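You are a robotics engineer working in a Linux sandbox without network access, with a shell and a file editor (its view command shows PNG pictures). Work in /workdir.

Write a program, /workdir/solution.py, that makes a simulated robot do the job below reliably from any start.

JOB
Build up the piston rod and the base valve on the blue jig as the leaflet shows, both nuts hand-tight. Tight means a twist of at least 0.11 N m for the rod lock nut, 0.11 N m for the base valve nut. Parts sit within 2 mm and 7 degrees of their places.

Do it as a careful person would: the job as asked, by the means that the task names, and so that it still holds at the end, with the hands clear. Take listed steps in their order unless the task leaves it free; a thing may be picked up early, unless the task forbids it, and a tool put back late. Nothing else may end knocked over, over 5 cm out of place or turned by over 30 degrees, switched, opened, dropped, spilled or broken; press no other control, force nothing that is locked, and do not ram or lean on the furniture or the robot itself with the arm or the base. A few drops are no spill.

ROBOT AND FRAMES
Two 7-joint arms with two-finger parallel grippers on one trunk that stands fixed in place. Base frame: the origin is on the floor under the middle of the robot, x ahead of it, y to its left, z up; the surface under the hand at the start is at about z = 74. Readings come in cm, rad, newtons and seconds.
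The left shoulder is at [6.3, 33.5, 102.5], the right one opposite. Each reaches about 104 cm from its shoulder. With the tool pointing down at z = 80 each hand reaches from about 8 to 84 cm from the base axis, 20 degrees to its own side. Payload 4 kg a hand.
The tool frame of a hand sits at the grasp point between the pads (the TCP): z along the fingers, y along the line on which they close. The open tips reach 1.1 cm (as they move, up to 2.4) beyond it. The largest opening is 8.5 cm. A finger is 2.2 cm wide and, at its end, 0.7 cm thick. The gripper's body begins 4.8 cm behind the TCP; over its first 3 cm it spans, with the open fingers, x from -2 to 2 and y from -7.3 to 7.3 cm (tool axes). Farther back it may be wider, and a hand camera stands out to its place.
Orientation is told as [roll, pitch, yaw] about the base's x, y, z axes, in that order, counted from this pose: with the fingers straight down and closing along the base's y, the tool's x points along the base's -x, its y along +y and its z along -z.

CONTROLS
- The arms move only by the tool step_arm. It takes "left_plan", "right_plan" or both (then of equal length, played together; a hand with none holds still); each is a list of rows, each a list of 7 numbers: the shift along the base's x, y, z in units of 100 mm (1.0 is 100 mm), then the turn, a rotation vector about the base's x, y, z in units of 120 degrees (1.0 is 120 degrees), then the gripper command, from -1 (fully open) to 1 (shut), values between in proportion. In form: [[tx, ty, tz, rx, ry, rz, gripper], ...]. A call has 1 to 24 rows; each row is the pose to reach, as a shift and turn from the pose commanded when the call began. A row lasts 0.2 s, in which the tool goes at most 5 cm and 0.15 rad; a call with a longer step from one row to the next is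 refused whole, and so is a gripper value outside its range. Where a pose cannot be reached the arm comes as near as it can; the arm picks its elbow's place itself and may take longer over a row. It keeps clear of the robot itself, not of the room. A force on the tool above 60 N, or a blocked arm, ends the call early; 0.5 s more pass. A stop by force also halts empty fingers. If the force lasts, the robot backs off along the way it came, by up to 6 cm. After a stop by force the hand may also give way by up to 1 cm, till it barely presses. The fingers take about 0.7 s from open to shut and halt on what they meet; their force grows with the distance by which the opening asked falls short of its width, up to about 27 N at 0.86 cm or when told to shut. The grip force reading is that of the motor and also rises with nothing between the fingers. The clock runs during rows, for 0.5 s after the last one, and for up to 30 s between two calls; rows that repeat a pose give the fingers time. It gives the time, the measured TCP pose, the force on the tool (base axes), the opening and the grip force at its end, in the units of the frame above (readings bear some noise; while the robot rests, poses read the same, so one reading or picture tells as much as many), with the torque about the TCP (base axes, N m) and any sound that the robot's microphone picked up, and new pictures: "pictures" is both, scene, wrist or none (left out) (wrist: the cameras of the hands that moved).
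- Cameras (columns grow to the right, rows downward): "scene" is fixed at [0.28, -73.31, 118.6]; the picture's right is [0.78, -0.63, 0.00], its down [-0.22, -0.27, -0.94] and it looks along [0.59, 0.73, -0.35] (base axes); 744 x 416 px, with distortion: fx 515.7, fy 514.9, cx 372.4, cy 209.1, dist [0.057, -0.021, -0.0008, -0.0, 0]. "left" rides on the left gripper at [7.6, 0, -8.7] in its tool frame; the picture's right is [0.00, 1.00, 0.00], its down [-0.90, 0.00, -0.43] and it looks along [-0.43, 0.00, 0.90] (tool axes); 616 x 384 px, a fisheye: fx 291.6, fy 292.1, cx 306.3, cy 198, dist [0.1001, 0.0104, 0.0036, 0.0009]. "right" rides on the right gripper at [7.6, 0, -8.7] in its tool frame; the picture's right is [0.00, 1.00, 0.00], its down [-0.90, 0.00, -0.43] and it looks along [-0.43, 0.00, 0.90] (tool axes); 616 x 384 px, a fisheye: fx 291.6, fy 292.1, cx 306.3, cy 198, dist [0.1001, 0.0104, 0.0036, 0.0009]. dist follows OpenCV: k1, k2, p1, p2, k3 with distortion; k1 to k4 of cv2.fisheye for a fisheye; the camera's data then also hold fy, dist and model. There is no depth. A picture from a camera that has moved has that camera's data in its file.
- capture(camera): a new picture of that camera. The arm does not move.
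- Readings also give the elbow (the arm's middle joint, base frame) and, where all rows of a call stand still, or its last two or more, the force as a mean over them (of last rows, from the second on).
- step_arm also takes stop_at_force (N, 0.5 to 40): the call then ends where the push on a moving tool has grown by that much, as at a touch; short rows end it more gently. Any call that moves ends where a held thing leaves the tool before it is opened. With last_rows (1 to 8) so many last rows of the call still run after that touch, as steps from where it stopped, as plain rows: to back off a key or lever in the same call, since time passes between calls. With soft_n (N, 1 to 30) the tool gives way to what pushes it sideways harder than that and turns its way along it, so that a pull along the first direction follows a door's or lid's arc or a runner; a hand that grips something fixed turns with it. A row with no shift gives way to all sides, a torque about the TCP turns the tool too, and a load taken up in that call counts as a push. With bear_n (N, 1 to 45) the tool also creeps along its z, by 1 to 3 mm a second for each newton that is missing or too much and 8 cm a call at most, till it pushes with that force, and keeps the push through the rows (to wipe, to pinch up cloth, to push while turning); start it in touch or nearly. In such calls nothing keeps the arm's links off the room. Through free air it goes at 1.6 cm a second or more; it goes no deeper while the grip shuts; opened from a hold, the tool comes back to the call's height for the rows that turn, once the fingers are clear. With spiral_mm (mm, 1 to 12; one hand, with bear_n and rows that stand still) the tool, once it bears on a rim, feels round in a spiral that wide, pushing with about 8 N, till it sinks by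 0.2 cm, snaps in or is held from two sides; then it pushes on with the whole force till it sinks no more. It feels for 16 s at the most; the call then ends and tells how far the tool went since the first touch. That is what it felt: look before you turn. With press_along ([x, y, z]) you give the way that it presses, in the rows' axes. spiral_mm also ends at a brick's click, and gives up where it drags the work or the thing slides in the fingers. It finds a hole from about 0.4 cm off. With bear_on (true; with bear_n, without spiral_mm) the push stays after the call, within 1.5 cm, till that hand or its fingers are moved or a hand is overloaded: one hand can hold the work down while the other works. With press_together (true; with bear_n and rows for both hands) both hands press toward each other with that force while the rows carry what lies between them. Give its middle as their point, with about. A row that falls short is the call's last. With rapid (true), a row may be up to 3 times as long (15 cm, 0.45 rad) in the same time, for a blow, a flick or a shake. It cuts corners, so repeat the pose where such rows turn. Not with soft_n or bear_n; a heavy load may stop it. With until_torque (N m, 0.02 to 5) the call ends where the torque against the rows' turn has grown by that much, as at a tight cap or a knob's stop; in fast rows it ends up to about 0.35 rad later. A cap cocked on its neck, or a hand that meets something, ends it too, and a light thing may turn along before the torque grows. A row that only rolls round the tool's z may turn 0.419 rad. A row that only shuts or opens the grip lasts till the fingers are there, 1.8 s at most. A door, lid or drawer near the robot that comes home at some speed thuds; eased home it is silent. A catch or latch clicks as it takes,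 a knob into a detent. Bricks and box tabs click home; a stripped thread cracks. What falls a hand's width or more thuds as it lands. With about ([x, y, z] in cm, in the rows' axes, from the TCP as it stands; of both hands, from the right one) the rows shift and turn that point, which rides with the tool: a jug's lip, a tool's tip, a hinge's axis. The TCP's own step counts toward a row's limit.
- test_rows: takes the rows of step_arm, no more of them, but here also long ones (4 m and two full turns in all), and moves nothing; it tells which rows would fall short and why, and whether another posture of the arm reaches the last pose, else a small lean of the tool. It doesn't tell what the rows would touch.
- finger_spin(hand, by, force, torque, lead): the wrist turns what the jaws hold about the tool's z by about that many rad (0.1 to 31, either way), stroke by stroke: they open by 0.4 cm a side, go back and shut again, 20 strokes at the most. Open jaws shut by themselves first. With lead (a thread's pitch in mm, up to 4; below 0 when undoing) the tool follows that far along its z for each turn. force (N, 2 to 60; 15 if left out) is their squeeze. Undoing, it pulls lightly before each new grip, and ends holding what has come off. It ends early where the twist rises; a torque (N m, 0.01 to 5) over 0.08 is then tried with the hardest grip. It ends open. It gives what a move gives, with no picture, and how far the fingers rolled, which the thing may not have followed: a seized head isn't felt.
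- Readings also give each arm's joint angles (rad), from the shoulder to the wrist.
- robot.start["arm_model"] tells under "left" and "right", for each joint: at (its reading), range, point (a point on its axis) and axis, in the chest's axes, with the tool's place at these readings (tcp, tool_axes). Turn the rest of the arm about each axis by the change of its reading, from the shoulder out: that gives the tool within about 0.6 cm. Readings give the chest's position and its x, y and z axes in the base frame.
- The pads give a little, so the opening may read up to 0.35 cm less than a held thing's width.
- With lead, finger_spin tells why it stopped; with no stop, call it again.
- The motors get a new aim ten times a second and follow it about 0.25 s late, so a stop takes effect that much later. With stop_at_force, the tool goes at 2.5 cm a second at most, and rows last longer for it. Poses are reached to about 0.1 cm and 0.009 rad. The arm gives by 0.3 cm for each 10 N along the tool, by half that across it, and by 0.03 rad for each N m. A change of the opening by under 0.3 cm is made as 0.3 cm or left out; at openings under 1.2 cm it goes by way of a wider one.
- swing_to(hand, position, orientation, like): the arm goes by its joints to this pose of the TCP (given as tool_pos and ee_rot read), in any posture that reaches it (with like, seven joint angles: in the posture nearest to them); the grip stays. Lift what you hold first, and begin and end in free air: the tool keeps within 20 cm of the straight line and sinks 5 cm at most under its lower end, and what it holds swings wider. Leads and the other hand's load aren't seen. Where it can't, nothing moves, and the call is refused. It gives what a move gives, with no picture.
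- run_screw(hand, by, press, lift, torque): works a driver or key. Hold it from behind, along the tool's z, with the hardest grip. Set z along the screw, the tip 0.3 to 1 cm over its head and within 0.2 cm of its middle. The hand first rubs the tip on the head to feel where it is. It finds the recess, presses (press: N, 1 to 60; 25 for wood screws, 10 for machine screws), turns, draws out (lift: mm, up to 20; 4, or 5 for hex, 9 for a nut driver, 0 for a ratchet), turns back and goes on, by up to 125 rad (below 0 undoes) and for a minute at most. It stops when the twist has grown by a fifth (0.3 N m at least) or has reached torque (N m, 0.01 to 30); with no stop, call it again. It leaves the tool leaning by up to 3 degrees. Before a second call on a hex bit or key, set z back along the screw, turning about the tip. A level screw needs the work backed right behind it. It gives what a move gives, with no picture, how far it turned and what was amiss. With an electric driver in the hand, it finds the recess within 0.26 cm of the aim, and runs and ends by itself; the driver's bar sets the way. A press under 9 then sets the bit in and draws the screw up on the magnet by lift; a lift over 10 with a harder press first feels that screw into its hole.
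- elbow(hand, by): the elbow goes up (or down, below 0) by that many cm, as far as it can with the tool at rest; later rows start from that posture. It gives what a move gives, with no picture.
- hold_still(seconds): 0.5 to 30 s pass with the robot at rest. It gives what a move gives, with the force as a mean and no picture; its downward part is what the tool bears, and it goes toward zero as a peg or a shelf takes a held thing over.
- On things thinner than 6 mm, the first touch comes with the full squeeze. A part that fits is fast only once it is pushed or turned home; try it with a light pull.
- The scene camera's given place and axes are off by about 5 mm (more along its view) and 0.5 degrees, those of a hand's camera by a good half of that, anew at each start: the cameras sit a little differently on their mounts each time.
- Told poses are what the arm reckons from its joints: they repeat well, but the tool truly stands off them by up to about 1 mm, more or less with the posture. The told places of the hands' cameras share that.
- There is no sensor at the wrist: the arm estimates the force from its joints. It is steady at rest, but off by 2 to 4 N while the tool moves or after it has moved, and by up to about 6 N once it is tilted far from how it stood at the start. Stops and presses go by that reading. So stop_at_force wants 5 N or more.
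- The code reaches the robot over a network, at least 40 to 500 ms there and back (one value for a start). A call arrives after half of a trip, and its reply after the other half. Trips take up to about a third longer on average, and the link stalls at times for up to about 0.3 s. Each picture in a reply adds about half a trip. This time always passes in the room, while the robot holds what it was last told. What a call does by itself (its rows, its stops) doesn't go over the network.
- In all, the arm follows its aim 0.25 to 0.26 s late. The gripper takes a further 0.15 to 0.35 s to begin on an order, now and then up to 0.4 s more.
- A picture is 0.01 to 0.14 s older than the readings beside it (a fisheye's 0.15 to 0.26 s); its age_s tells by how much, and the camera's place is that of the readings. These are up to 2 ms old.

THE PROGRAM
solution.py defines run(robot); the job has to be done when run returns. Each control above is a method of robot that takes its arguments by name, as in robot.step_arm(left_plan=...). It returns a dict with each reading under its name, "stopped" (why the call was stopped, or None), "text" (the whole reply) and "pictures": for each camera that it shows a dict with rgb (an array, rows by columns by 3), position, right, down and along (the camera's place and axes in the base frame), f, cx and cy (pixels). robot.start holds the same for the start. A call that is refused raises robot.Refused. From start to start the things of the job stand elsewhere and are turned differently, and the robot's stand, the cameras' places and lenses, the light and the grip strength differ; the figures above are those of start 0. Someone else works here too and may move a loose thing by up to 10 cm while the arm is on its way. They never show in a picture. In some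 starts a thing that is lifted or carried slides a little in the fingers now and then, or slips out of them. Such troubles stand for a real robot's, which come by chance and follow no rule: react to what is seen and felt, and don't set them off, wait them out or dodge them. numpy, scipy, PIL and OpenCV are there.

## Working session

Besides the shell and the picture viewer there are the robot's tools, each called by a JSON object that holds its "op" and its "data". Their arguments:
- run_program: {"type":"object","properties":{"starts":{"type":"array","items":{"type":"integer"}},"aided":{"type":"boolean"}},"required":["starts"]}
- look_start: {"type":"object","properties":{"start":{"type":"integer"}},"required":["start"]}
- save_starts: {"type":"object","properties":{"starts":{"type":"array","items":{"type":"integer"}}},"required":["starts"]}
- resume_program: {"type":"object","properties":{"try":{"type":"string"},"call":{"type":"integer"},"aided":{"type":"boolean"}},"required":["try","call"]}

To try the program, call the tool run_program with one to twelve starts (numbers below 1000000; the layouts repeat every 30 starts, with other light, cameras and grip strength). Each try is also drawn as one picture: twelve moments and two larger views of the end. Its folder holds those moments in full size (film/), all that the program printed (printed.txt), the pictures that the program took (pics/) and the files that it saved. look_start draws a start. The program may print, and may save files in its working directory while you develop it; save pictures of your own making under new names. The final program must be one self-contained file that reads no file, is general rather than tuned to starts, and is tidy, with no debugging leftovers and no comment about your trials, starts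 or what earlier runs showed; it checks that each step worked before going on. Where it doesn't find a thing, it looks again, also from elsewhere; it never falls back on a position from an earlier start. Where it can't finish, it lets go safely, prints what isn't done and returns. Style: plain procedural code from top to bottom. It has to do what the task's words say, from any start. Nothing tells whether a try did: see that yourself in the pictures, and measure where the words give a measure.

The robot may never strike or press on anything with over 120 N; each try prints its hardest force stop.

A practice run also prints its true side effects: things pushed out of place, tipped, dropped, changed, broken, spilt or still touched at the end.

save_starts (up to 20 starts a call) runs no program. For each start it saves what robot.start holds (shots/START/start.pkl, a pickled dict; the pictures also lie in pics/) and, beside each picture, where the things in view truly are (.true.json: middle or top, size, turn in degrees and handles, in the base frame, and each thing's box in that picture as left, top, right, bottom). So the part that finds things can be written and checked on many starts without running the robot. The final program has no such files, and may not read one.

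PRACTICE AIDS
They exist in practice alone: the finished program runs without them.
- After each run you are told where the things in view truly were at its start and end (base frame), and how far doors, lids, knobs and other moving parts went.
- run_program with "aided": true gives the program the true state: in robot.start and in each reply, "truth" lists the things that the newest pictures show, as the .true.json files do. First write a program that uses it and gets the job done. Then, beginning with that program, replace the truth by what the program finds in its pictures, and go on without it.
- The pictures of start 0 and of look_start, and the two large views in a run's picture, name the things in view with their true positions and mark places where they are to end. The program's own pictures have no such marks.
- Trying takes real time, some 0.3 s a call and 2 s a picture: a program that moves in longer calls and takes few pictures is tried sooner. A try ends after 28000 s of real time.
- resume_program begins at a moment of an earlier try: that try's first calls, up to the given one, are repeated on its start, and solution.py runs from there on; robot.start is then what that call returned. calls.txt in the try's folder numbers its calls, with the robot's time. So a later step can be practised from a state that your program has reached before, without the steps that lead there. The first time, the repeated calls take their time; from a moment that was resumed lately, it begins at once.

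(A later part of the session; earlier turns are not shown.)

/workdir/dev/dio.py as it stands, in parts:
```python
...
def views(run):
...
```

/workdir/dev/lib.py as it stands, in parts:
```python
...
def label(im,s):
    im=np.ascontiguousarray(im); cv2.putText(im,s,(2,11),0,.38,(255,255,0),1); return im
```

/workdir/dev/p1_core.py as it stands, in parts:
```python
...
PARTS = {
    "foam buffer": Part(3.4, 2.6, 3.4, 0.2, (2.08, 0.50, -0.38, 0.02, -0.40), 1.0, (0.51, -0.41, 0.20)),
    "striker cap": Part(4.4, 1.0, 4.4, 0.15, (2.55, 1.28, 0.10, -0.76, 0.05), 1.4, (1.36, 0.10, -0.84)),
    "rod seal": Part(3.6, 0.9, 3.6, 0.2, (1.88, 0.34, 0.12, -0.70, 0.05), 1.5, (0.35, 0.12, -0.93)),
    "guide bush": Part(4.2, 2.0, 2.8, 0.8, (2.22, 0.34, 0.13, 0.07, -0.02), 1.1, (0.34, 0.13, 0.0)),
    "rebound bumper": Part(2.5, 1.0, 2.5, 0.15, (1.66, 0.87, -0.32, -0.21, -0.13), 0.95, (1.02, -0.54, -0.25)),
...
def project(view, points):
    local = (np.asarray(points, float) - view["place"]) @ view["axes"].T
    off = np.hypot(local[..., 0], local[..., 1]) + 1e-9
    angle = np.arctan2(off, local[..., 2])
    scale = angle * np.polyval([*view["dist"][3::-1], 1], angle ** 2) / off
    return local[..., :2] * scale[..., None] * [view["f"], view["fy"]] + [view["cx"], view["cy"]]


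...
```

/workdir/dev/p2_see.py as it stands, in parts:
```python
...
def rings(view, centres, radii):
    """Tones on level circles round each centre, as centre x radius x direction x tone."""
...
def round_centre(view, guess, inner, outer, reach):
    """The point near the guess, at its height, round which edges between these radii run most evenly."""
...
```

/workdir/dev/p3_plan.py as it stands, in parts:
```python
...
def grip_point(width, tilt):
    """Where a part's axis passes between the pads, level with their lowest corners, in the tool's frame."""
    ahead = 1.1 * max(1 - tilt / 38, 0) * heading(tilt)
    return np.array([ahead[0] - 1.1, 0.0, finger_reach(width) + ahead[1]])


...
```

```bash
cd /workdir/dev; cat p4_job.py
```

```text
# ---------------------------------------------------------------- taking stock

def survey():
    """Pictures of the whole bench from above, each time from somewhat other places."""
    shift, views = (0, -4, 3)[now.surveys % 3], []
    now.surveys += 1
    for hand, side in SIDE.items():
        poses = [camera_over(x + shift, side * (y + shift), 117, 0, tilt) for x, y, tilt in
                 ((34, 38, 15), (55, 38, 18), (76, 38, 32), (76, 12, 32), (55, 12, 18), (34, 12, 15))]
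        travel(hand, poses[0])
        for pose in poses:
            move(hand, pose, width=WIDE)
            views.append(look(hand))
    return views


def bench_map(views):
    grid = level_grid((62, 0), (42, 70), CELL, TABLE + 0.6)
    return (*fused([mounted(view, now.mount[view["hand"]]) for view in views], grid), grid)


def calibrate(hand):
    """Finds the mount of this hand's camera, and the jig's exact place, from several views of the jig."""
    ahead = np.degrees(np.arctan2(now.jig[0][1] - 33 * SIDE[hand], now.jig[0][0] - 6))
    views = []
    for extra in (0, 4):
        poses = [camera_over(*now.jig[0] - (back + extra) * heading(ahead + turn), z, ahead + turn, tilt + 2 * extra)
                 for back, z, turn, tilt in ((2, 119, 0, 25), (6, 111, -70, 28), (2, 111, 0, 12), (6, 111, 70, 28), (6, 111, 0, 45))]
        travel(hand, entry_over(hand, poses[0]))
        for pose in poses:
            if np.isfinite(strain(hand, pose)):
                move(hand, pose, width=WIDE)
                views.append(look(hand))
        fit = fit_mount(views)
        if fit is not None:
            now.mount[hand], now.jig = fit
            now.jig_for[hand] = now.jig
            return True
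    return False


def new_thing(name, xy, foot):
    return SimpleNamespace(name=name, xy=xy, foot=foot, corner=None, barred=[])


def take_stock(views):
    """Finds the leaflet and the disc board, and tells apart the parts that are still to be fitted."""
    tone, seen, grid = bench_map(views)
    bench = bare_bench(tone, seen)
    now.leaflet = now.leaflet or find_leaflet(bench, grid)
    now.board = find_plate(bare_board(tone, seen), grid, BOARD_SIZE) or now.board
    if now.board is None or now.leaflet is None:
        return False
    spots = [(xy, TABLE, looks) for xy, looks in small_things(tone, seen, bench, grid)]
    views = [mounted(view, now.mount[view["hand"]]) for view in views]
    for peg in (on_plate(now.board, along, across) for along in (-5.6, 0, 5.6) for across in (-2.8, 2.8)):
        around = level_grid(peg, (1, 1), 0.1, PEG_SEAT + 0.2)
        rim = fused(views, around)[0][np.abs(np.linalg.norm(around[..., :2] - peg, axis=-1) - 0.7) < 0.15]
        spots.append((peg, PEG_SEAT, np.r_[np.nan, np.median(rim, axis=0), np.nan]))
    names = [step[0] for step in now.todo]
    costs = np.zeros((len(spots), len(names)))
    for (i, (xy, foot, looks)), (j, name) in product(enumerate(spots), enumerate(names)):
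        costs[i, j] = np.nansum(((looks - PARTS[name].spot) / [0.13, 0.07, 0.07, 0.17, 0.1]) ** 2)
        costs[i, j] += 99 * (foot > TABLE and PARTS[name].lift > 0) + 6 * (foot == TABLE and PARTS[name].lift < 0)
        costs[i, j] += 10 * sum(name == other and np.linalg.norm(xy - place) < 1 for other, place in now.not_there)
    pairs = zip(*optimize.linear_sum_assignment(np.minimum(costs, 30)))
    now.things = [new_thing(names[j], *spots[i][:2]) for i, j in pairs if costs[i, j] < 30]
    return True


def get_bearings():
    for _ in range(3):
        views = survey()
        tone, _, grid = bench_map(views)
        now.jig = find_jig(tone, grid)
        if now.jig is not None and calibrate("right") and calibrate("left") and take_stock(views):
            return True
    return False


def sight(hand, step, azimuth, tilt):
    """Where the top of the step's post is for this hand, as seen from straight above in its working posture."""
    along, top, radii = POSTS[step[1]]
    key = hand, step[1], round(azimuth / 10), tilt
    if key not in now.sighted:
        xy = on_plate(now.jig_for[hand], along, 0)
        pose = pose_for(xy, top + 2.3, azimuth, tilt, 2)
        arrived = travel(hand, entry_over(hand, above(xy, pose)))
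        for _ in range(4):
            if not (arrived and move(hand, above(xy, pose), width=5, hold=2)):
                return xy
            xy, before = round_centre(look(hand), [*xy, top], *radii, 0.12)[:2], xy
            if np.linalg.norm(xy - before) < 0.035:
                break
        now.sighted[key] = xy
    return now.sighted[key]


# ---------------------------------------------------------------- taking a part

def place_in_hand(plan, view):
    """Where the held part's axis and foot belong."""
    place = view["tcp"] + view["tool"] @ grip_point(plan.part.width, plan.tilt)
    return place[:2], place[2] - plan.lift


def holds(plan):
    """Whether the part is between the fingers; the cone spring's light grip tells nothing, so it is looked for."""
    if plan.thing.name == "cone spring":
        view = look(plan.hand)
        return face_share(view, plan.thing.name, *place_in_hand(plan, view)) > 0.2
    return -0.75 < opening(plan.hand) - plan.part.width < 0.4


def strangers_near(view, thing):
    grid = level_grid(thing.xy, (12, 12), CELL, TABLE + 0.6)
    tone, seen = sample(view, grid)
    places = [xy for xy, _ in small_things(tone, seen, bare_bench(tone, seen), grid) if np.linalg.norm(xy - thing.xy) < 7]
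    return any(min(np.linalg.norm(xy - known.xy) for known in now.things) > 1.5 for xy in places)


def wedge(hand, grip):
    """Slides the pads down the cone spring's flanks till they bear lightly, as a squeeze would shoot it out."""
    free = opening(hand)
    for height in np.arange(0.35, -0.12, -0.05):
        lower(hand, shifted(grip, dz=height), 0.2, 12)
        if now.reply[hand + "_finger_force"] >= 1.5 or opening(hand) > free + 0.07:
            return


def grasp(plan):
    """Goes down from the viewing pose, takes the thing between the fingers and lifts it a little."""
    hand, width, cone = plan.hand, plan.part.width, plan.thing.name == "cone spring"
    hover, grip = way_to_bench(hand, plan.thing, plan.take, plan.tilt)[2:]
    if move(hand, hover, width=width + 0.9 * (not cone), hold=4) and lower(hand, shifted(grip, dz=0.6), 0.4, 9):
        if cone:
            wedge(hand, grip)
        else:
            if not lower(hand, grip, 0.15, 9):
                move(hand, shifted(pose_of(hand), dz=0.1))
            jaws(hand, max(width - 1, 0))
            if not holds(plan):
                jaws(hand, width + 0.9)
        move(hand, shifted(grip, dz=2), step=0.3)
    move(hand, hover, step=1.5)
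    return holds(plan)


def take(name, tilts, step=None):
    """Finds a part of this name, makes sure of it from close by and lifts it; gives the plan for it, or None."""
    stale, checked, last_survey = False, False, now.surveys + 3
    for _ in range(10):
        if stale or all(thing.name != name for thing in now.things):
            if now.surveys == last_survey:
                return None
            take_stock(survey())
        things = [thing for thing in now.things if thing.name == name]
        plan, stale = choose(things, tilts, step), False
        if plan is None and things:
            return None
        if plan is None:
            continue
        thing, hand, now.hand = plan.thing, plan.hand, plan.hand
        plan.post = step and sight(hand, step, plan.put, plan.tilt)
        plan.part, plan.lift = PARTS[name], max(PARTS[name].lift, TABLE + 0.06 - thing.foot)
        entry, viewing = plan.way[:2]
        if not (travel(hand, entry) and move(hand, viewing, width=PARTS[name].width + 3, hold=1)):
            thing.barred.append((hand, round(plan.take), plan.tilt))
            continue
        view = look(hand)
        xy = part_centre(view, name, thing.xy, thing.foot, 0.84)
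        shift, thing.xy = np.linalg.norm(xy - thing.xy), xy
        if face_share(view, name, xy, thing.foot) < 0.7:
            now.not_there.append((name, xy))
            stale = True
        elif not checked and strangers_near(view, thing):
            stale = checked = True
        elif name.endswith(("nut", "bolt")) and thing.corner is None:
            thing.corner = corner_heading(view, [*xy, thing.foot + 0.7], 0.92)
        elif shift < 0.6:
            if grasp(plan):
                now.things = [other for other in now.things if other is not thing]
                return plan
            thing.corner = None
        move(hand, viewing, entry)
    return None


def set_down(plan):
    """Lays the held part on a free place of the bench that an upright hand reaches well, by a low way if one is free."""
    hand, name, here = plan.hand, plan.thing.name, pose_of(plan.hand)
    blocks, widths, options = blocks_for(hand), [plan.part.width + 1] * 3, []
    for x, y, turn in product(range(36, 76, 4), range(-48, 49, 6), (0, -40, 40)):
        thing = new_thing(name, np.array([x, y], float), TABLE)
        azimuth = turn + np.degrees(np.arctan2(y - 33 * SIDE[hand], x - 6))
        room = gaps([[x, y, TABLE, plan.part.size / 2]], blocks).min()
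        if room > 3 and 42 < np.hypot(x - 6, y - 33 * SIDE[hand]) < 68:
            way = way_to_bench(hand, thing, azimuth, plan.tilt)
            cost = way_cost(hand, way, widths, blocks) + 0.1 * np.linalg.norm(thing.xy - here[:2]) - 2 * min(room, 7)
            options.append((cost, way, thing))
    _, (entry, _, hover, grip), thing = min(options, key=lambda option: option[0])
    path = np.linspace(here, np.r_[hover[:3], here[3] + wrap(hover[3] - here[3]), hover[4]], 12)
    if clearance(hand, path, widths[0], blocks) < 1.5 or not np.isfinite(sum(strain(hand, pose) for pose in path)):
        travel(hand, entry)
    move(hand, hover, step=2, turn=4)
    if lower(hand, shifted(grip, dz=1), 0.4, 9):
        lower(hand, grip, 0.1, 6)
    jaws(hand, plan.part.width + 1)
    move(hand, hover, entry, step=2)
    now.things.append(thing)


def bring_nearer(name):
    """Moves a part that no hand can take in the way its step needs."""
    if any(thing.name == name for thing in now.things):
        plan = take(name, (38, 30, 46, 22, 54, 14, 7, 3, 0))
        if plan is not None:
            set_down(plan)


# ---------------------------------------------------------------- fitting a part

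def offset_in_hand(plan):
    """How far the held part's middle lies from its place between the pads."""
    view = look(plan.hand)
    xy, foot = place_in_hand(plan, view)
    return part_centre(view, plan.thing.name, xy, foot, 0 if plan.thing.name == "valve bolt" else 0.6) - xy


def held_at(plan, foot, shift=0.0, twist=0.0):
    """The pose that has the held part on its post's axis, with its foot at this height."""
    return pose_for(plan.post + shift, foot + plan.lift, plan.put + twist, plan.tilt, plan.part.width)


def ease_past(plan, ledge, lowest, hexagon):
    """Lowers the held part slowly past a ledge; where it catches, lifts it and tries a little to the side."""
    end = max(ledge - 0.7, lowest)
    for count, (radius, angle) in enumerate(NUDGES):
        shift, twist = radius * heading(plan.put + angle), hexagon * (0, 5, -5)[count % 3]
        move(plan.hand, at_height(pose_of(plan.hand), held_at(plan, ledge + 0.35)[2]), held_at(plan, ledge + 0.35, shift, twist))
        lower(plan.hand, held_at(plan, end, shift, twist), 0.08, 7)
        if pose_of(plan.hand)[2] < held_at(plan, end)[2] + 0.2:
            plan.post, plan.put = plan.post + shift, plan.put + twist
            return True
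    return False


def thread_on(plan, step):
    """Slides the held part down its post, with care at the tip and at the rod's shoulder."""
    lowest = release_height(step) - plan.lift
    for ledge in [POSTS[step[1]][1]] + [SHOULDER] * (step[1] == "rod" and lowest < SHOULDER):
        lower(plan.hand, held_at(plan, ledge + 0.35), 0.45, 10)
        if not ease_past(plan, ledge, lowest, step[1] == "nest"):
            return False
    any(lower(plan.hand, held_at(plan, lowest), 0.4, 10) for _ in range(3))
    return True


def run_down(hand, start):
    """Turns the nut stroke by stroke till it forces the shut jaws apart, which takes 0.2 N m or more; gives its way down."""
    for stroke in range(1, 30):
        sunk = stroke * PITCH / 3
        jaws(hand, 0)
        move(hand, shifted(start, dz=-sunk))
        for _ in range(3):
            roll(hand, -40)
            if opening(hand) > NUT_FLATS + 0.1:
                return sunk
            if opening(hand) < NUT_FLATS - 0.3:
                return 0.0
        jaws(hand, NUT_FLATS + 1)
        roll(hand, 120)
    return 0.0


def screw_on(plan, step):
    """Sets the held nut on the thread and runs it down; tells whether it came tight on its seat."""
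    hand, top = plan.hand, POSTS[step[1]][1]
    move(hand, held_at(plan, top + 0.4))
    if lower(hand, held_at(plan, top - 0.55), 0.05, 5) or pose_of(hand)[2] > held_at(plan, top + 0.3)[2]:
        return False
    return run_down(hand, at_height(held_at(plan, top), pose_of(hand)[2])) > top - TABLE - step[2] - 0.3


def fit(step):
    """One attempt at a step of the leaflet; tells whether the part is in its place."""
    name, post, _ = step
    plan = take(name, tilts_for(step), step)
    if plan is None:
        bring_nearer(name)
        return False
    hand, axis = plan.hand, plan.post
    entry, short, over, _ = way_to_post(hand, step, axis, plan.put, plan.tilt)
    move(hand, plan.way[1], plan.way[0])
    arrived = travel(hand, entry) and move(hand, short, step=3, hold=1)
    if not holds(plan):
        now.things = []
        return False
    offset = offset_in_hand(plan)
    if not arrived or np.linalg.norm(offset) > 0.55:
        set_down(plan)
        return False
    across = heading(plan.put + 90)
    plan.post = axis - (offset if plan.tilt > 15 else across * (offset @ across))
    move(hand, at_height(held_at(plan, TABLE), over[2]), step=1.5, hold=1)
    done = screw_on(plan, step) if name.endswith("nut") else thread_on(plan, step)
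    if not done and holds(plan):
        move(hand, over, step=0.5)
        move(hand, short, entry)
        set_down(plan)
        return False
    jaws(hand, plan.part.width + 1.2)
    clear = shifted(over, dz=0.5) if plan.tilt < 15 else shifted(pose_of(hand), dz=0.3)
    move(hand, clear, shifted(clear, *-6 * heading(plan.put), 0.5), step=1.5)
    view = look(hand)
    move(hand, short, entry)
    return done and is_seated(view, step, axis)


def is_seated(view, step, xy):
    return face_share(view, step[0], xy, TABLE + step[2]) >= 0


def run(robot):
    now.robot, now.hand, now.aim = robot, None, {}
    for hand in SIDE:
        note(hand, robot.start)
    now.grip, now.mount = {hand: -1.0 for hand in SIDE}, {hand: np.zeros(6) for hand in SIDE}
    now.todo, now.things, now.not_there, now.sighted, now.jig_for = list(STEPS), [], [], {}, {}
    now.done, now.surveys, now.leaflet, now.board = [], 0, None, None
    if get_bearings():
        while now.todo and any(fit(now.todo[0]) for _ in range(5)):
            now.done.append(now.todo.pop(0))
    for hand in SIDE:
        park(hand)
    print("Not fitted: " + ", ".join(step[0] for step in now.todo) if now.todo else "All parts are fitted and both nuts are tight.")
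```

```bash
cd /workdir/dev; echo ------; cat tail.py; echo -----; cat build.sh x_head.py x6.py; echo -----; cat lib.py ed.py an.py e21.py
```

```text
Run 025: cone: upright hand, preset opening 1.95, lower in .05 steps until finger_force>=1.5 (z~.15-.25 over touch) held 4/4 starts for 20 s; force jumps to 18 N (loses it) if shortfall >~.12; t38 wedge held 3/4.
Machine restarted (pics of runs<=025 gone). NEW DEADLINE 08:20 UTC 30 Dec
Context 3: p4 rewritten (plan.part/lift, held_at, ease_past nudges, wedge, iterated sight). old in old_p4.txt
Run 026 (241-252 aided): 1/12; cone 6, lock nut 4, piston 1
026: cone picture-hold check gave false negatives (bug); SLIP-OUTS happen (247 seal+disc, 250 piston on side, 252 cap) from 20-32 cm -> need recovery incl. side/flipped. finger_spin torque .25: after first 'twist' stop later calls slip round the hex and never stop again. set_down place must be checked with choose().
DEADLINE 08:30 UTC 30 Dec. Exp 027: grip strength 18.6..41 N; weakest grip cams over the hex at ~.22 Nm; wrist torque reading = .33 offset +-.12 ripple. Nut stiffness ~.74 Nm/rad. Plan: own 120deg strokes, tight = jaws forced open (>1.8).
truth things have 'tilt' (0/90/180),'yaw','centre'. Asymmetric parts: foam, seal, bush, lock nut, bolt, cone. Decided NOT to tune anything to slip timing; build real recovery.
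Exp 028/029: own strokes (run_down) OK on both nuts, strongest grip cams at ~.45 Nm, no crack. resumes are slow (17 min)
------


# ======== dev only
import pickle as _pk, traceback as _tb
np.set_printoptions(precision=2,suppress=True,linewidth=250,legacy='1.25')
_LOG=[]; _TR=[]; _ST=[]; _N=[0]; _TRUTH=[None]
def _s(x):
    if isinstance(x,dict): return 'view' if 'rgb' in x else 'dict'
    if isinstance(x,SimpleNamespace) and hasattr(x,'way'): return f'<{x.thing.name} {x.thing.xy} {x.hand} t{x.tilt} {x.take:.0f}/{x.put:.0f} post {getattr(x,"post",None)}>'
    if isinstance(x,SimpleNamespace): return '<'+' '.join(f'{k}={_s(v)}' for k,v in vars(x).items())+'>'
    if isinstance(x,(list,tuple)): return '('+','.join(_s(v) for v in x[:8])+')'
    if isinstance(x,(float,np.floating)): return '%.2f'%x
    return str(x)
def _t(s): _TR.append('%4d %6.1f %s%s'%(_N[0],now.reply['clock'],' '*len(_ST),s))
def _wrap(n,enter=False):
    f=globals()[n]
    def g(*a,**k):
        if enter: _t(f'>{n} {_s(a)}')
        _ST.append(n)
        try: r=f(*a,**k)
        finally: _ST.pop()
        _t(f'{n} {"" if enter else _s(a)} -> {_s(r) if n!="survey" else ""}')
        if n=='take_stock': _t('stock '+' '.join(f'{t.name}{t.xy}' for t in now.things)+f' board {_s(now.board)} leaflet {_s(now.leaflet)}')
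        if n=='fit' and not r: print('retry',a[0][0],'call',_N[0])
        return r
    globals()[n]=g
for _n in ('fit','take','set_down','wedge','thread_on','screw_on','grasp','survey'): _wrap(_n,True)
for _n in ('choose','fit_mount','take_stock','sight','part_centre','face_share','corner_heading','offset_in_hand','ease_past','holds','is_seated','strangers_near'): _wrap(_n)
_look=look
def look(hand):
    v=_look(hand); _LOG.append(dict({k:x for k,x in v.items() if k not in('rgb','tone')},clock=now.reply['clock'],call=_N[0],truth=_TRUTH[0],tag=_ST[-1] if _ST else '',step=now.todo[0] if now.todo else None,sighted=dict(now.sighted),sum=int(v['rgb'].astype(np.int64).sum()))); return v
_lower=lower
def lower(hand,pose,step,force):
    ok=_lower(hand,pose,step,force)
    if not ok or _ST[-1:]==['wedge']: _t(f'lower{"" if ok else "!"} {hand} want {pose} at {pose_of(hand)} F {now.reply[hand+"_ft_force"]} w {opening(hand)} g {now.reply[hand+"_finger_force"]} {(now.reply["stopped"] or "")[:70]}')
    return ok
_ep=ease_past
def ease_past(plan,ledge,lowest,hexagon):
    if ledge!=SHOULDER and plan.thing.name.endswith(('disc','plate','sleeve','cone spring','bolt')):
        move(plan.hand,held_at(plan,ledge+0.35),hold=1); _ST.append('tip'); look(plan.hand); _ST.pop()
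    return _ep(plan,ledge,lowest,hexagon)
_move=move
def move(hand,*t,**k):
    ok=_move(hand,*t,**k)
    if not ok: _t(f'move! {hand} want {np.array(t[-1])} at {pose_of(hand)} F {now.reply[hand+"_ft_force"]} w {opening(hand)} {(now.reply["stopped"] or "")[:110]}')
    return ok
class _Robot:
    def __init__(s,r): s.r=r; s.Refused=r.Refused; s.start=r.start
    def __getattr__(s,n):
        def g(**k):
            _N[0]+=1
            try: r=getattr(s.r,n)(**k)
            except s.Refused as e: _t(f'REFUSED {n} {str(k)[:200]} {str(e)[:300]}'); raise
            _TRUTH[0]=r.pop('truth',None)
            x=[l for l in r['text'].split('\n') if l and not l.startswith(('left_','right_','chest','clock','left joints','right joints','stopped in'))]
            if n=='finger_spin': h=k['hand']; _t(f'spin {r[h+"_tool_pos"]} yaw {np.degrees(r[h+"_ee_rot"][2]):.0f} F {r[h+"_ft_force"]} w {r[h+"_gripper_width"]} {x}'[:300])
            elif x and not k.get('pictures'): _t(f'text {n} {x}'[:300])
            elif n!='step_arm' and r['stopped']: _t(f'stopped {n} {r["stopped"]}')
            return r
        return g
_run=run
def run(robot):
    try: _run(_Robot(robot))
    except Exception: print(_tb.format_exc()[-900:])
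    finally:
        _pk.dump(_LOG,open('views.pkl','wb')); open('trace.txt','w').write('\n'.join(_TR)+'\n')
-----
#!/bin/bash
cd /workdir/dev; if [ "$1" = final ]; then cat p[0-9]_*.py > ../solution.py; else cat p[0-9]_*.py tail.py $1 > ../solution.py; fi; python -m py_compile ../solution.py && wc -l ../solution.py

def init(robot):
    robot=_Robot(robot)
    now.robot, now.reply, now.hand = robot, robot.start, None
    now.grip={hand:-1.0 for hand in SIDE}
    now.mount={'left':np.array([-0.197,-0.0937,0.2078,-0.0022,-0.002,-0.003]),'right':np.array([-0.0341,0.0719,-0.1964,0.0014,0.0008,-0.0019])}
    now.todo, now.things, now.not_there, now.sighted = list(STEPS), [], [], {}
    now.done, now.surveys, now.aim = [], 0, {}
    for h in SIDE: note(h,robot.start)
    now.jig=(np.array([59.93,3.0]),90.0); now.jig_for={h:now.jig for h in SIDE}
def st(h,tag=''):
    r=now.reply; return f"{tag} {pose_of(h)} Fz {r[h+'_ft_force'][2]} w {opening(h)} g {r[h+'_finger_force']}"+(' STOP' if r['stopped'] else '')
def run(robot):
    try: init(robot); exp()
    except Exception: print(_tb.format_exc()[-900:])
    finally:
        _pk.dump(_LOG,open('views.pkl','wb')); open('trace.txt','w').write('\n'.join(_TR)+'\n')
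def exp():
    h='left' if pose_of('left')[2]<100 else 'right'; now.mount[h]=np.zeros(6); out=[]; T=lambda: now.reply[h+'_wrist_torque'][2]
    p=pose_of(h); now.grip[h]=1.0; _r=roll
    def r2(hand,a):
        _r(hand,a); out.append(f"{pose_of(h)[3]:.0f}/{T():.2f}/{opening(h):.2f}"+('\n'+str(pose_of(h)[:3])+str(now.reply[h+'_ft_force']) if a>0 else ''))
    globals()['roll']=r2
    out.append(f'sunk {run_down(h,p)}\n')
    for k in range(12): roll(h,-8)
    jaws(h,2.8); move(h,shifted(pose_of(h),dz=3)); look(h)
    open('o1.txt','w').write(' '.join(out)+'\n')
-----
import glob as _g
for _f in sorted(_g.glob('/workdir/dev/p[0-9]_*.py')): exec(compile(open(_f).read(),_f,'exec'))
from dio import views,grid as mgrid
import pickle,glob,sys,json
from PIL import Image
def crop(v,xy,z,half=3,n=200):
    g=level_grid(xy,(half,half),2*half/n,z)[::-1,::-1][:n,:n]; p=project(v,g).astype(np.float32)
    return cv2.remap(v['rgb'],p[...,0],p[...,1],cv2.INTER_CUBIC)
def label(im,s):
    im=np.ascontiguousarray(im); cv2.putText(im,s,(2,11),0,.38,(255,255,0),1); return im
def sub(f,*pairs):
    s=open(f).read()
    for a,b in zip(pairs[::2],pairs[1::2]):
        assert s.count(a)==1,(s.count(a),a[:80])
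        s=s.replace(a,b)
    open(f,'w').write(s)
def fn(f,name,text):
    import re
    s=open(f).read(); m=re.search(r'^def %s\(.*?(?=^def |^# -----|\Z)'%name,s,re.S|re.M); assert m,name
    tail='\n\n\n' if m.end()<len(s) else '\n'
    s=s[:m.start()]+(text.strip('\n')+tail if text else '')+s[m.end():]; open(f,'w').write(s)
import sys,re,glob,numpy as np
for d in sorted(glob.glob(f'/workdir/runs/{sys.argv[1]}_*')):
    L=open(d+'/trace.txt').read().split('\n'); out=[]; name=''; n=0; fs=[]
    for i,l in enumerate(L):
        m=re.search(r'>fit \(\((.*?),',l)
        if m: name=m[1].split()[-1][:6] if 'disc' not in m[1] else m[1][:5]
        m=re.search(r'offset_in_hand .*-> \[ *(\S+) +(\S+) *\]',l)
        if m and np.hypot(float(m[1]),float(m[2]))>.17: out.append(f'{name}:off({m[1]},{m[2]})')
        if 'lower!' in l: n+=1
        if '>thread_on' in l or '>grasp' in l: n=0
        if 'grasp  ->' in l and (n or 'False' in l): out.append(f'{name}:grasp{n}'+('F' if 'False' in l else ''))
        m=re.search(r'ease_past .*>,(\S+?),.*-> (\w+)',l)
        if m:
            if n or m[2]=='False': out.append(f'{name}:{"sh" if m[1].startswith("89") else "tip"}{n}'+('F' if m[2]=='False' else ''))
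            n=0
        if 'is_seated' in l and 'face_share' in L[i-1]: fs.append(L[i-1].split()[-1].lstrip('0'))
        if 'is_seated' in l and 'False' in l: out.append(f'{name}:UNSEATED')
        if 'move!' in l or 'REFUSED' in l: out.append(f'{name}:{"move!" if "move!" in l else "REF"}@{l.split()[0]}')
        if 'heard' in l: out.append(f'{name}:thud')
        if '>survey' in l: out.append('S')
    print(d[-3:],' '.join(out)[:700]); 
    if len(sys.argv)>2: print('    ',' '.join(fs))
from lib import *
ims=[]
for r in sys.argv[1:]:
    V=[v for v in views(r) if v['tag']=='fit']
    for v in V:
        n,post,seat=v['step']; xy=[x for k,x in v['sighted'].items() if k[1]==post][-1]
        c=[*xy,74+seat+PARTS[n].height]; p=project(v,c).astype(int); im=np.pad(v['rgb'],((60,60),(60,60),(0,0)))
        im=cv2.resize(im[p[1]:p[1]+120,p[0]:p[0]+120],None,fx=1.5,fy=1.5,interpolation=cv2.INTER_CUBIC)
        a=np.arange(0,360,20); q=(project(v,c+PARTS[n].ring*np.r_[heading(a),[0*a]].T)-p+60)*1.5
        for x,y in q: cv2.circle(im,(int(x),int(y)),1,(255,0,255),-1)
        ims.append(label(im,f'{n[:12]} r{p[1]}'))
mgrid(ims,7,'/tmp/a.png')
```

```bash
cd /workdir; ls; ls tries 2>/dev/null | tail -40; du -sh . ; df -h . | tail -1
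```

```text
__pycache__
dev
pics
runs
shots
solution.py
start0
1.2G	.
/dev/vda        252G  2.6G   79G   4% /
```

```bash
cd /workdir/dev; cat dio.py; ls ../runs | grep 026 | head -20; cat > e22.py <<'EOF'
from lib import *
ims=[]
for d in sorted(glob.glob('/workdir/runs/026_*')):
    r=d.split('/')[-1]
    V=[v for v in views(r) if v['tag']=='holds']
    for v in V[:3]:
        p=project(v,v['tcp']+v['tool']@np.array([0,0,2.0])).astype(int)
        im=cv2.resize(v['rgb'][p[1]-50:p[1]+50,p[0]-50:p[0]+50],None,fx=2,fy=2,interpolation=cv2.INTER_CUBIC)
        ims.append(label(im,f'{r[-3:]} c{v["call"]} z{v["tcp"][2]:.0f} w{v["opening"]}'))
mgrid(ims,6,'/tmp/a.png'); print(len(ims))
EOF
python e22.py
```

```text
import pickle,glob,numpy as np,cv2
from PIL import Image
from p1_core import tones
np.set_printoptions(precision=2,suppress=True,linewidth=220)
def views(run):
    run=run if '/' in run else '/workdir/runs/'+run
    L=pickle.load(open(run+'/views.pkl','rb')); P={}
    for f in glob.glob(run+'/pics/*.png'):
        if 'scene' in f: continue
        a=np.array(Image.open(f).convert('RGB')); P[int(a.astype(np.int64).sum())]=(a,f)
    out=[]
    for v in L:
        if v['sum'] in P: v['rgb'],v['file']=P[v['sum']]; v['tone']=tones(v['rgb']); out.append(v)
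    return out
def grid(ims,cols,out):
    h=max(i.shape[0] for i in ims); w=max(i.shape[1] for i in ims)
    W=np.zeros((h*((len(ims)+cols-1)//cols),w*cols,3),np.uint8)
    for k,i in enumerate(ims):
        if i.ndim==2: i=np.dstack([i]*3)
        W[k//cols*h:k//cols*h+i.shape[0],k%cols*w:k%cols*w+i.shape[1]]=np.clip(i,0,255)
    Image.fromarray(W).save(out)
026_start241
026_start242
026_start243
026_start244
026_start245
026_start246
026_start247
026_start248
026_start249
026_start250
026_start251
026_start252
15
```

View /tmp/a.png

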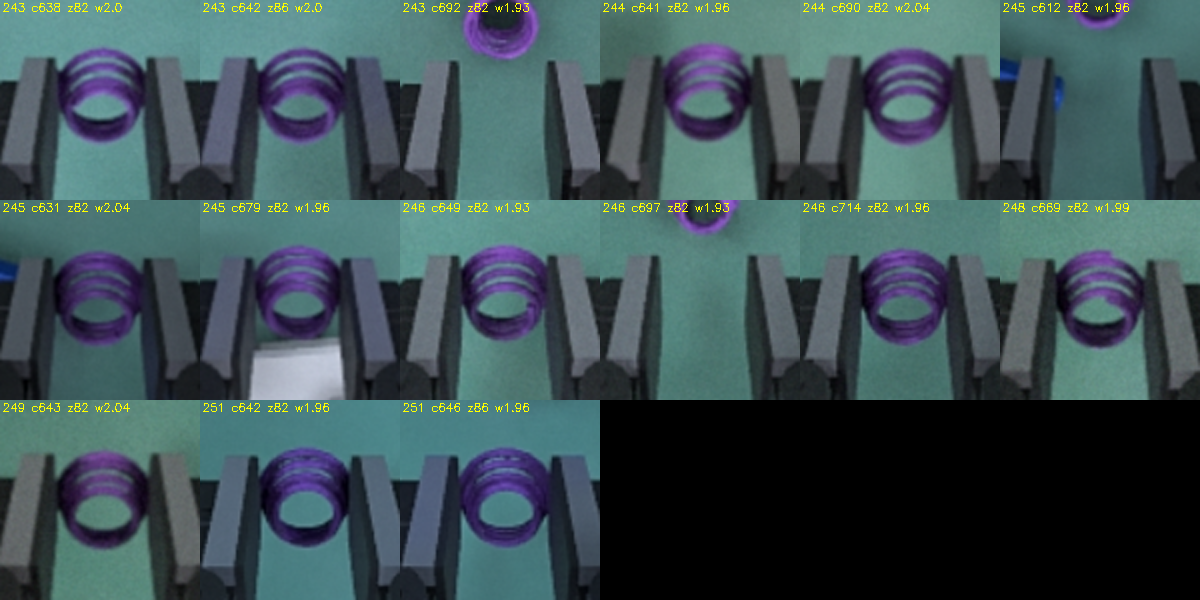

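```bash
cd /workdir/dev; cat > e23.py <<'EOF'
from lib import *
from collections import defaultdict
S=defaultdict(list); out=[]
for d in sorted(glob.glob('/workdir/runs/026_*')):
    r=d.split('/')[-1]; V=views(r)
    for v in V:
        if v['tag']=='holds':
            t=np.degrees(np.arctan2(v['tool'][2,0],-v['tool'][2,2])); p=v['tcp']+v['tool']@grip_point(1.95,max(t,0))
            T=rings(v,p+[0,0,.5],np.arange(.6,1.01,.1))[0]
            out.append('%.2f'%((T[...,0]>.4)&(T[...,1]>.4)).mean())
        if v['tag']=='fit':
            n,post,seat=v['step']; xy=[x for k,x in v['sighted'].items() if k[1]==post][-1]; P=PARTS[n]
            T=rings(v,[*xy,74+seat+(0.7 if n=='valve bolt' else P.height)],[P.ring])[0,0]
            S[(n,seat)].append(np.r_[np.median(T,0)-P.face,(np.linalg.norm((T-P.face)[:,:2],axis=-1)<.25).mean()])
print(out)
for k,a in S.items():
    a=np.array(a); print(f'{k[0]:15}',len(a),'med',np.median(a,0),'min',a.min(0),'max',a.max(0))
EOF
python e23.py
```

```text
['0.73', '0.75', '0.00', '0.00', '0.00', '0.00', '0.00', '0.00', '0.00', '0.00', '0.01', '0.00', '0.22', '0.60', '0.63', '0.00', '0.81', '0.70', '0.68', '0.00', '0.71', '0.74', '0.73', '0.00', '0.67', '0.72', '0.63', '0.63', '0.58', '0.68', '0.72', '0.75']
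foam buffer     12 med [-0.01  0.01 -0.16  0.75] min [-0.02 -0.   -0.21  0.73] max [-0.    0.02 -0.11  0.77]
striker cap     12 med [-0.22  0.    0.07  0.61] min [-0.5  -0.   -0.    0.12] max [-0.12  0.02  0.44  0.83]
rod seal        12 med [-0.01  0.   -0.03  0.81] min [-0.01 -0.01 -0.07  0.71] max [0.   0.01 0.04 0.83]
guide bush      12 med [-0.01 -0.    0.17  0.79] min [-0.02 -0.07  0.09  0.79] max [0.01 0.01 0.44 0.81]
rebound bumper  12 med [-0.05  0.18 -0.15  0.64] min [-0.18  0.14 -0.19  0.17] max [-0.03  0.42 -0.01  0.71]
top-out spring  12 med [ 0.03 -0.06 -0.15  0.61] min [-0.03 -0.13 -0.26  0.38] max [ 0.12  0.   -0.01  0.69]
spring collar   12 med [-0.01  0.01 -0.11  1.  ] min [-0.01  0.   -0.18  1.  ] max [ 0.    0.02 -0.05  1.  ]
stop plate      12 med [ 0.01 -0.04  0.65  0.96] min [-0.01 -0.1   0.08  0.88] max [0.04 0.01 0.77 1.  ]
small disc      12 med [-0.04 -0.    0.73  0.75] min [-0.17 -0.06  0.03  0.27] max [0.01 0.45 0.95 0.81]
large disc      12 med [ 0.06 -0.22  0.52  0.5 ] min [ 0.   -0.39  0.05  0.19] max [ 0.16 -0.03  0.73  0.88]
banded piston   11 med [-0.02  0.02  0.23  0.83] min [-0.08 -0.   -0.    0.54] max [0.02 0.15 0.59 0.88]
large disc      11 med [ 0.04 -0.21  0.55  0.52] min [ 0.02 -0.37 -0.03  0.23] max [ 0.16 -0.    0.71  0.81]
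small disc      11 med [-0.09  0.03  0.82  0.73] min [-0.18 -0.06  0.    0.31] max [0.02 0.37 0.94 0.77]
spacer sleeve   11 med [0.02 0.01 0.27 1.  ] min [ 0.  -0.  -0.1  1. ] max [0.02 0.04 0.42 1.  ]
rod lock nut    9 med [-0.13  0.17 -0.06  0.65] min [-0.22  0.14 -0.12  0.12] max [-0.1   0.2  -0.02  0.98]
valve bolt      7 med [0.01 0.01 0.5  0.85] min [-0.01 -0.    0.29  0.81] max [0.03 0.11 0.66 0.88]
valve body      7 med [ 0.01 -0.    0.07  1.  ] min [ 0.   -0.01 -0.05  1.  ] max [0.03 0.01 0.23 1.  ]
large disc      7 med [ 0.03 -0.11  0.47  0.81] min [ 0.01 -0.24  0.11  0.48] max [ 0.09 -0.01  0.6   0.83]
cone spring     1 med [ 0.   -0.   -0.03  1.  ] min [ 0.   -0.   -0.03  1.  ] max [ 0.   -0.   -0.03  1.  ]
base valve nut  1 med [ 0.01  0.02 -0.05  1.  ] min [ 0.01  0.02 -0.05  1.  ] max [ 0.01  0.02 -0.05  1.  ]
```

```bash
cd /workdir/runs; python - <<'EOF'
import glob,re
for d in sorted(glob.glob('026_*')):
    L=open(d+'/trace.txt').read().split('\n'); cur=None
    for i,l in enumerate(L):
        if '>wedge' in l: cur=[]; head=l.split()[0]+' '+re.search(r't[\d.]+ ',L[i-1])[0]
        elif cur is not None and 'lower' in l:
            m=re.search(r' at \[ *(\S+) +(\S+) +(\S+).* w (\S+) g (\S+)',l); cur.append(f'{m[3]}/{m[4]}/{m[5]}'+('!' if 'lower!' in l else ''))
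        elif cur is not None and 'wedge' in l:
            print(d[-3:],head,len(cur),' '.join(cur[-5:])); cur=None
EOF
```

```text
243 628 t0  7 76.82/1.93/0.0 76.72/1.93/0.8 76.71/1.95/0.5 76.69/1.95/1.4 76.67/2.0/1.7
243 687 t7  2 77.57/1.95/1.3 77.57/2.0/3.2
243 698 t7  1 77.59/1.95/1.5
243 708 t7  1 77.58/1.95/1.6
243 718 t7  2 77.58/1.95/0.9 77.56/2.0/2.2
243 729 t7  2 77.56/1.95/1.2 77.55/2.0/3.0
243 740 t7  1 77.57/2.05/3.0
243 750 t7  2 77.58/1.95/1.1 77.56/2.0/3.3
243 761 t7  1 77.59/1.95/1.5
243 771 t7  1 77.6/1.95/1.7
243 781 t7  2 77.59/1.95/1.0 77.57/2.0/2.1
243 792 t38  10 76.79/1.93/0.0 76.72/1.93/0.1 76.7/1.93/0.2 76.7/1.93/0.0 76.61/1.93/0.0
244 630 t0  8 76.75/1.92/0.0 76.71/1.96/0.5 76.69/1.96/0.5 76.67/1.96/0.9 76.64/2.01/1.5
244 679 t0  8 76.8/1.96/0.1 76.69/1.96/0.7 76.68/1.96/0.5 76.65/2.01/1.4 76.61/2.04/1.6
245 600 t0  9 76.71/2.0/0.1 76.63/2.0/0.3 76.62/2.0/0.5 76.58/2.0/1.2 76.8/1.83/19.9
245 618 t0  10 76.65/1.96/0.0 76.59/1.96/0.4 76.56/2.0/0.6 76.54/2.0/0.5 76.52/2.04/0.7
245 669 t0  7 76.82/1.92/0.0 76.81/1.92/0.1 76.72/1.96/1.1 76.68/1.96/0.0 76.67/2.0/1.4
246 639 t0  7 76.81/1.93/0.0 76.79/1.93/0.0 76.75/1.93/1.0 76.71/1.96/1.3 76.71/1.96/2.9
246 687 t0  7 76.8/1.93/0.0 76.79/1.93/0.1 76.73/1.96/0.1 76.72/1.96/1.1 76.66/1.99/1.9
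246 703 t0  8 76.81/1.93/0.1 76.71/1.93/0.1 76.66/1.96/0.9 76.64/1.96/1.1 76.6/1.96/1.5
246 752 t0  8 76.72/1.96/0.0 76.72/1.96/0.2 76.66/1.99/0.7 76.63/1.99/0.9 76.59/2.04/2.0
246 802 t38  8 76.96/1.96/0.1 76.86/1.96/0.0 76.86/1.96/0.0 76.77/1.99/1.1 76.74/1.99/1.5
246 824 t0  9 76.67/1.99/0.0 76.67/1.99/0.8 76.64/1.99/1.3 76.63/2.04/0.9 76.59/2.04/1.9
246 842 t0  7 76.81/1.93/0.0 76.81/1.93/0.1 76.76/1.93/1.2 76.7/1.96/1.3 76.68/1.96/1.5
246 890 t0  6 76.86/1.93/0.2 76.84/1.93/0.0 76.78/1.96/0.1 76.74/1.96/0.5 76.68/1.99/2.1
246 942 t7  10 76.77/1.93/0.1 76.78/1.93/0.0 76.7/1.96/0.4 76.66/1.96/1.0 76.63/1.99/1.9
246 993 t7  1 77.45/2.21/18.5
248 656 t0  10 76.7/1.96/0.2 76.6/1.96/0.2 76.6/1.96/0.1 76.51/1.99/0.3 76.5/1.99/0.4
249 631 t7  9 76.81/1.96/0.0 76.8/1.96/0.0 76.74/2.01/0.5 76.72/2.01/0.7 76.68/2.04/2.3
251 629 t7  10 76.8/1.92/0.1 76.77/1.92/0.0 76.7/1.96/0.8 76.67/1.96/1.1 76.66/1.96/1.9
```

```bash
cd /workdir/dev; cat > e24.py <<'EOF'
from lib import *
from collections import defaultdict
TOP={'foam buffer':2.6,'guide bush':2.8,'rod lock nut':1.45,'cone spring':1.45,'valve bolt':.8,'base valve nut':1.75}
S=defaultdict(list); N=defaultdict(list)
for d in sorted(glob.glob('/workdir/runs/026_*')):
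    r=d.split('/')[-1]; V=[v for v in views(r) if v['tag']=='fit']
    for k,v in enumerate(V):
        n,post,seat=v['step']; xy=[x for k_,x in v['sighted'].items() if k_[1]==post][-1]; P=PARTS[n]; R=TOP.get(n,P.size)/2
        c=round_centre(v,[*xy,74+seat+P.height],R-.06,R,.6); S[(n,seat)].append(np.linalg.norm(c[:2]-xy))
        if k and V[k-1]['step'][1]==post and V[k-1]['step']!=v['step']:
            u=V[k-1]; c=round_centre(u,[*xy,74+seat+P.height],R-.06,R,.6); N[(n,seat)].append(np.linalg.norm(c[:2]-xy))
for k,a in S.items(): print(f'{k[0]:15}',np.sort(a).round(2)[[0,len(a)//2,-2 if len(a)>1 else 0,-1]],'absent',np.sort(N[k]).round(2)[:5])
EOF
python e24.py
```

```text
foam buffer     [0.67 0.94 0.99 1.  ] absent []
striker cap     [0.09 0.18 0.26 0.26] absent [0.38 0.5  0.5  0.55 0.55]
rod seal        [0.16 0.25 0.34 0.36] absent [0.61 0.72 0.76 0.76 0.79]
guide bush      [0.02 0.6  0.71 0.75] absent [0.24 0.35 0.37 0.4  0.44]
rebound bumper  [0.12 0.19 0.29 0.42] absent [0.42 0.44 0.48 0.49 0.49]
top-out spring  [0.11 0.81 0.84 0.88] absent [0.49 0.57 0.57 0.61 0.62]
spring collar   [0.02 0.13 0.29 0.31] absent [0.36 0.52 0.66 0.66 0.67]
stop plate      [0.04 0.09 0.13 0.19] absent [0.36 0.43 0.54 0.56 0.61]
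small disc      [0.   0.09 0.14 0.22] absent [0.16 0.17 0.21 0.25 0.29]
large disc      [0.04 0.08 0.12 0.21] absent [0.59 0.6  0.62 0.62 0.63]
banded piston   [0.02 0.14 0.24 0.25] absent [0.28 0.3  0.33 0.46 0.49]
large disc      [0.02 0.09 0.16 0.25] absent [0.14 0.15 0.2  0.2  0.24]
small disc      [0.   0.07 0.11 0.26] absent [0.45 0.51 0.55 0.58 0.6 ]
spacer sleeve   [0.38 0.5  0.6  0.61] absent [0.34 0.4  0.44 0.45 0.46]
rod lock nut    [0.02 0.03 0.05 0.05] absent [0.3  0.37 0.38 0.4  0.44]
valve bolt      [0.03 0.06 0.08 0.1 ] absent []
valve body      [0.05 0.08 0.09 0.17] absent []
large disc      [0.01 0.03 0.06 0.09] absent [0.45 0.46 0.47 0.48 0.52]
cone spring     [0.03 0.03 0.03 0.03] absent [0.37]
base valve nut  [0.03 0.03 0.03 0.03] absent [0.06]
```

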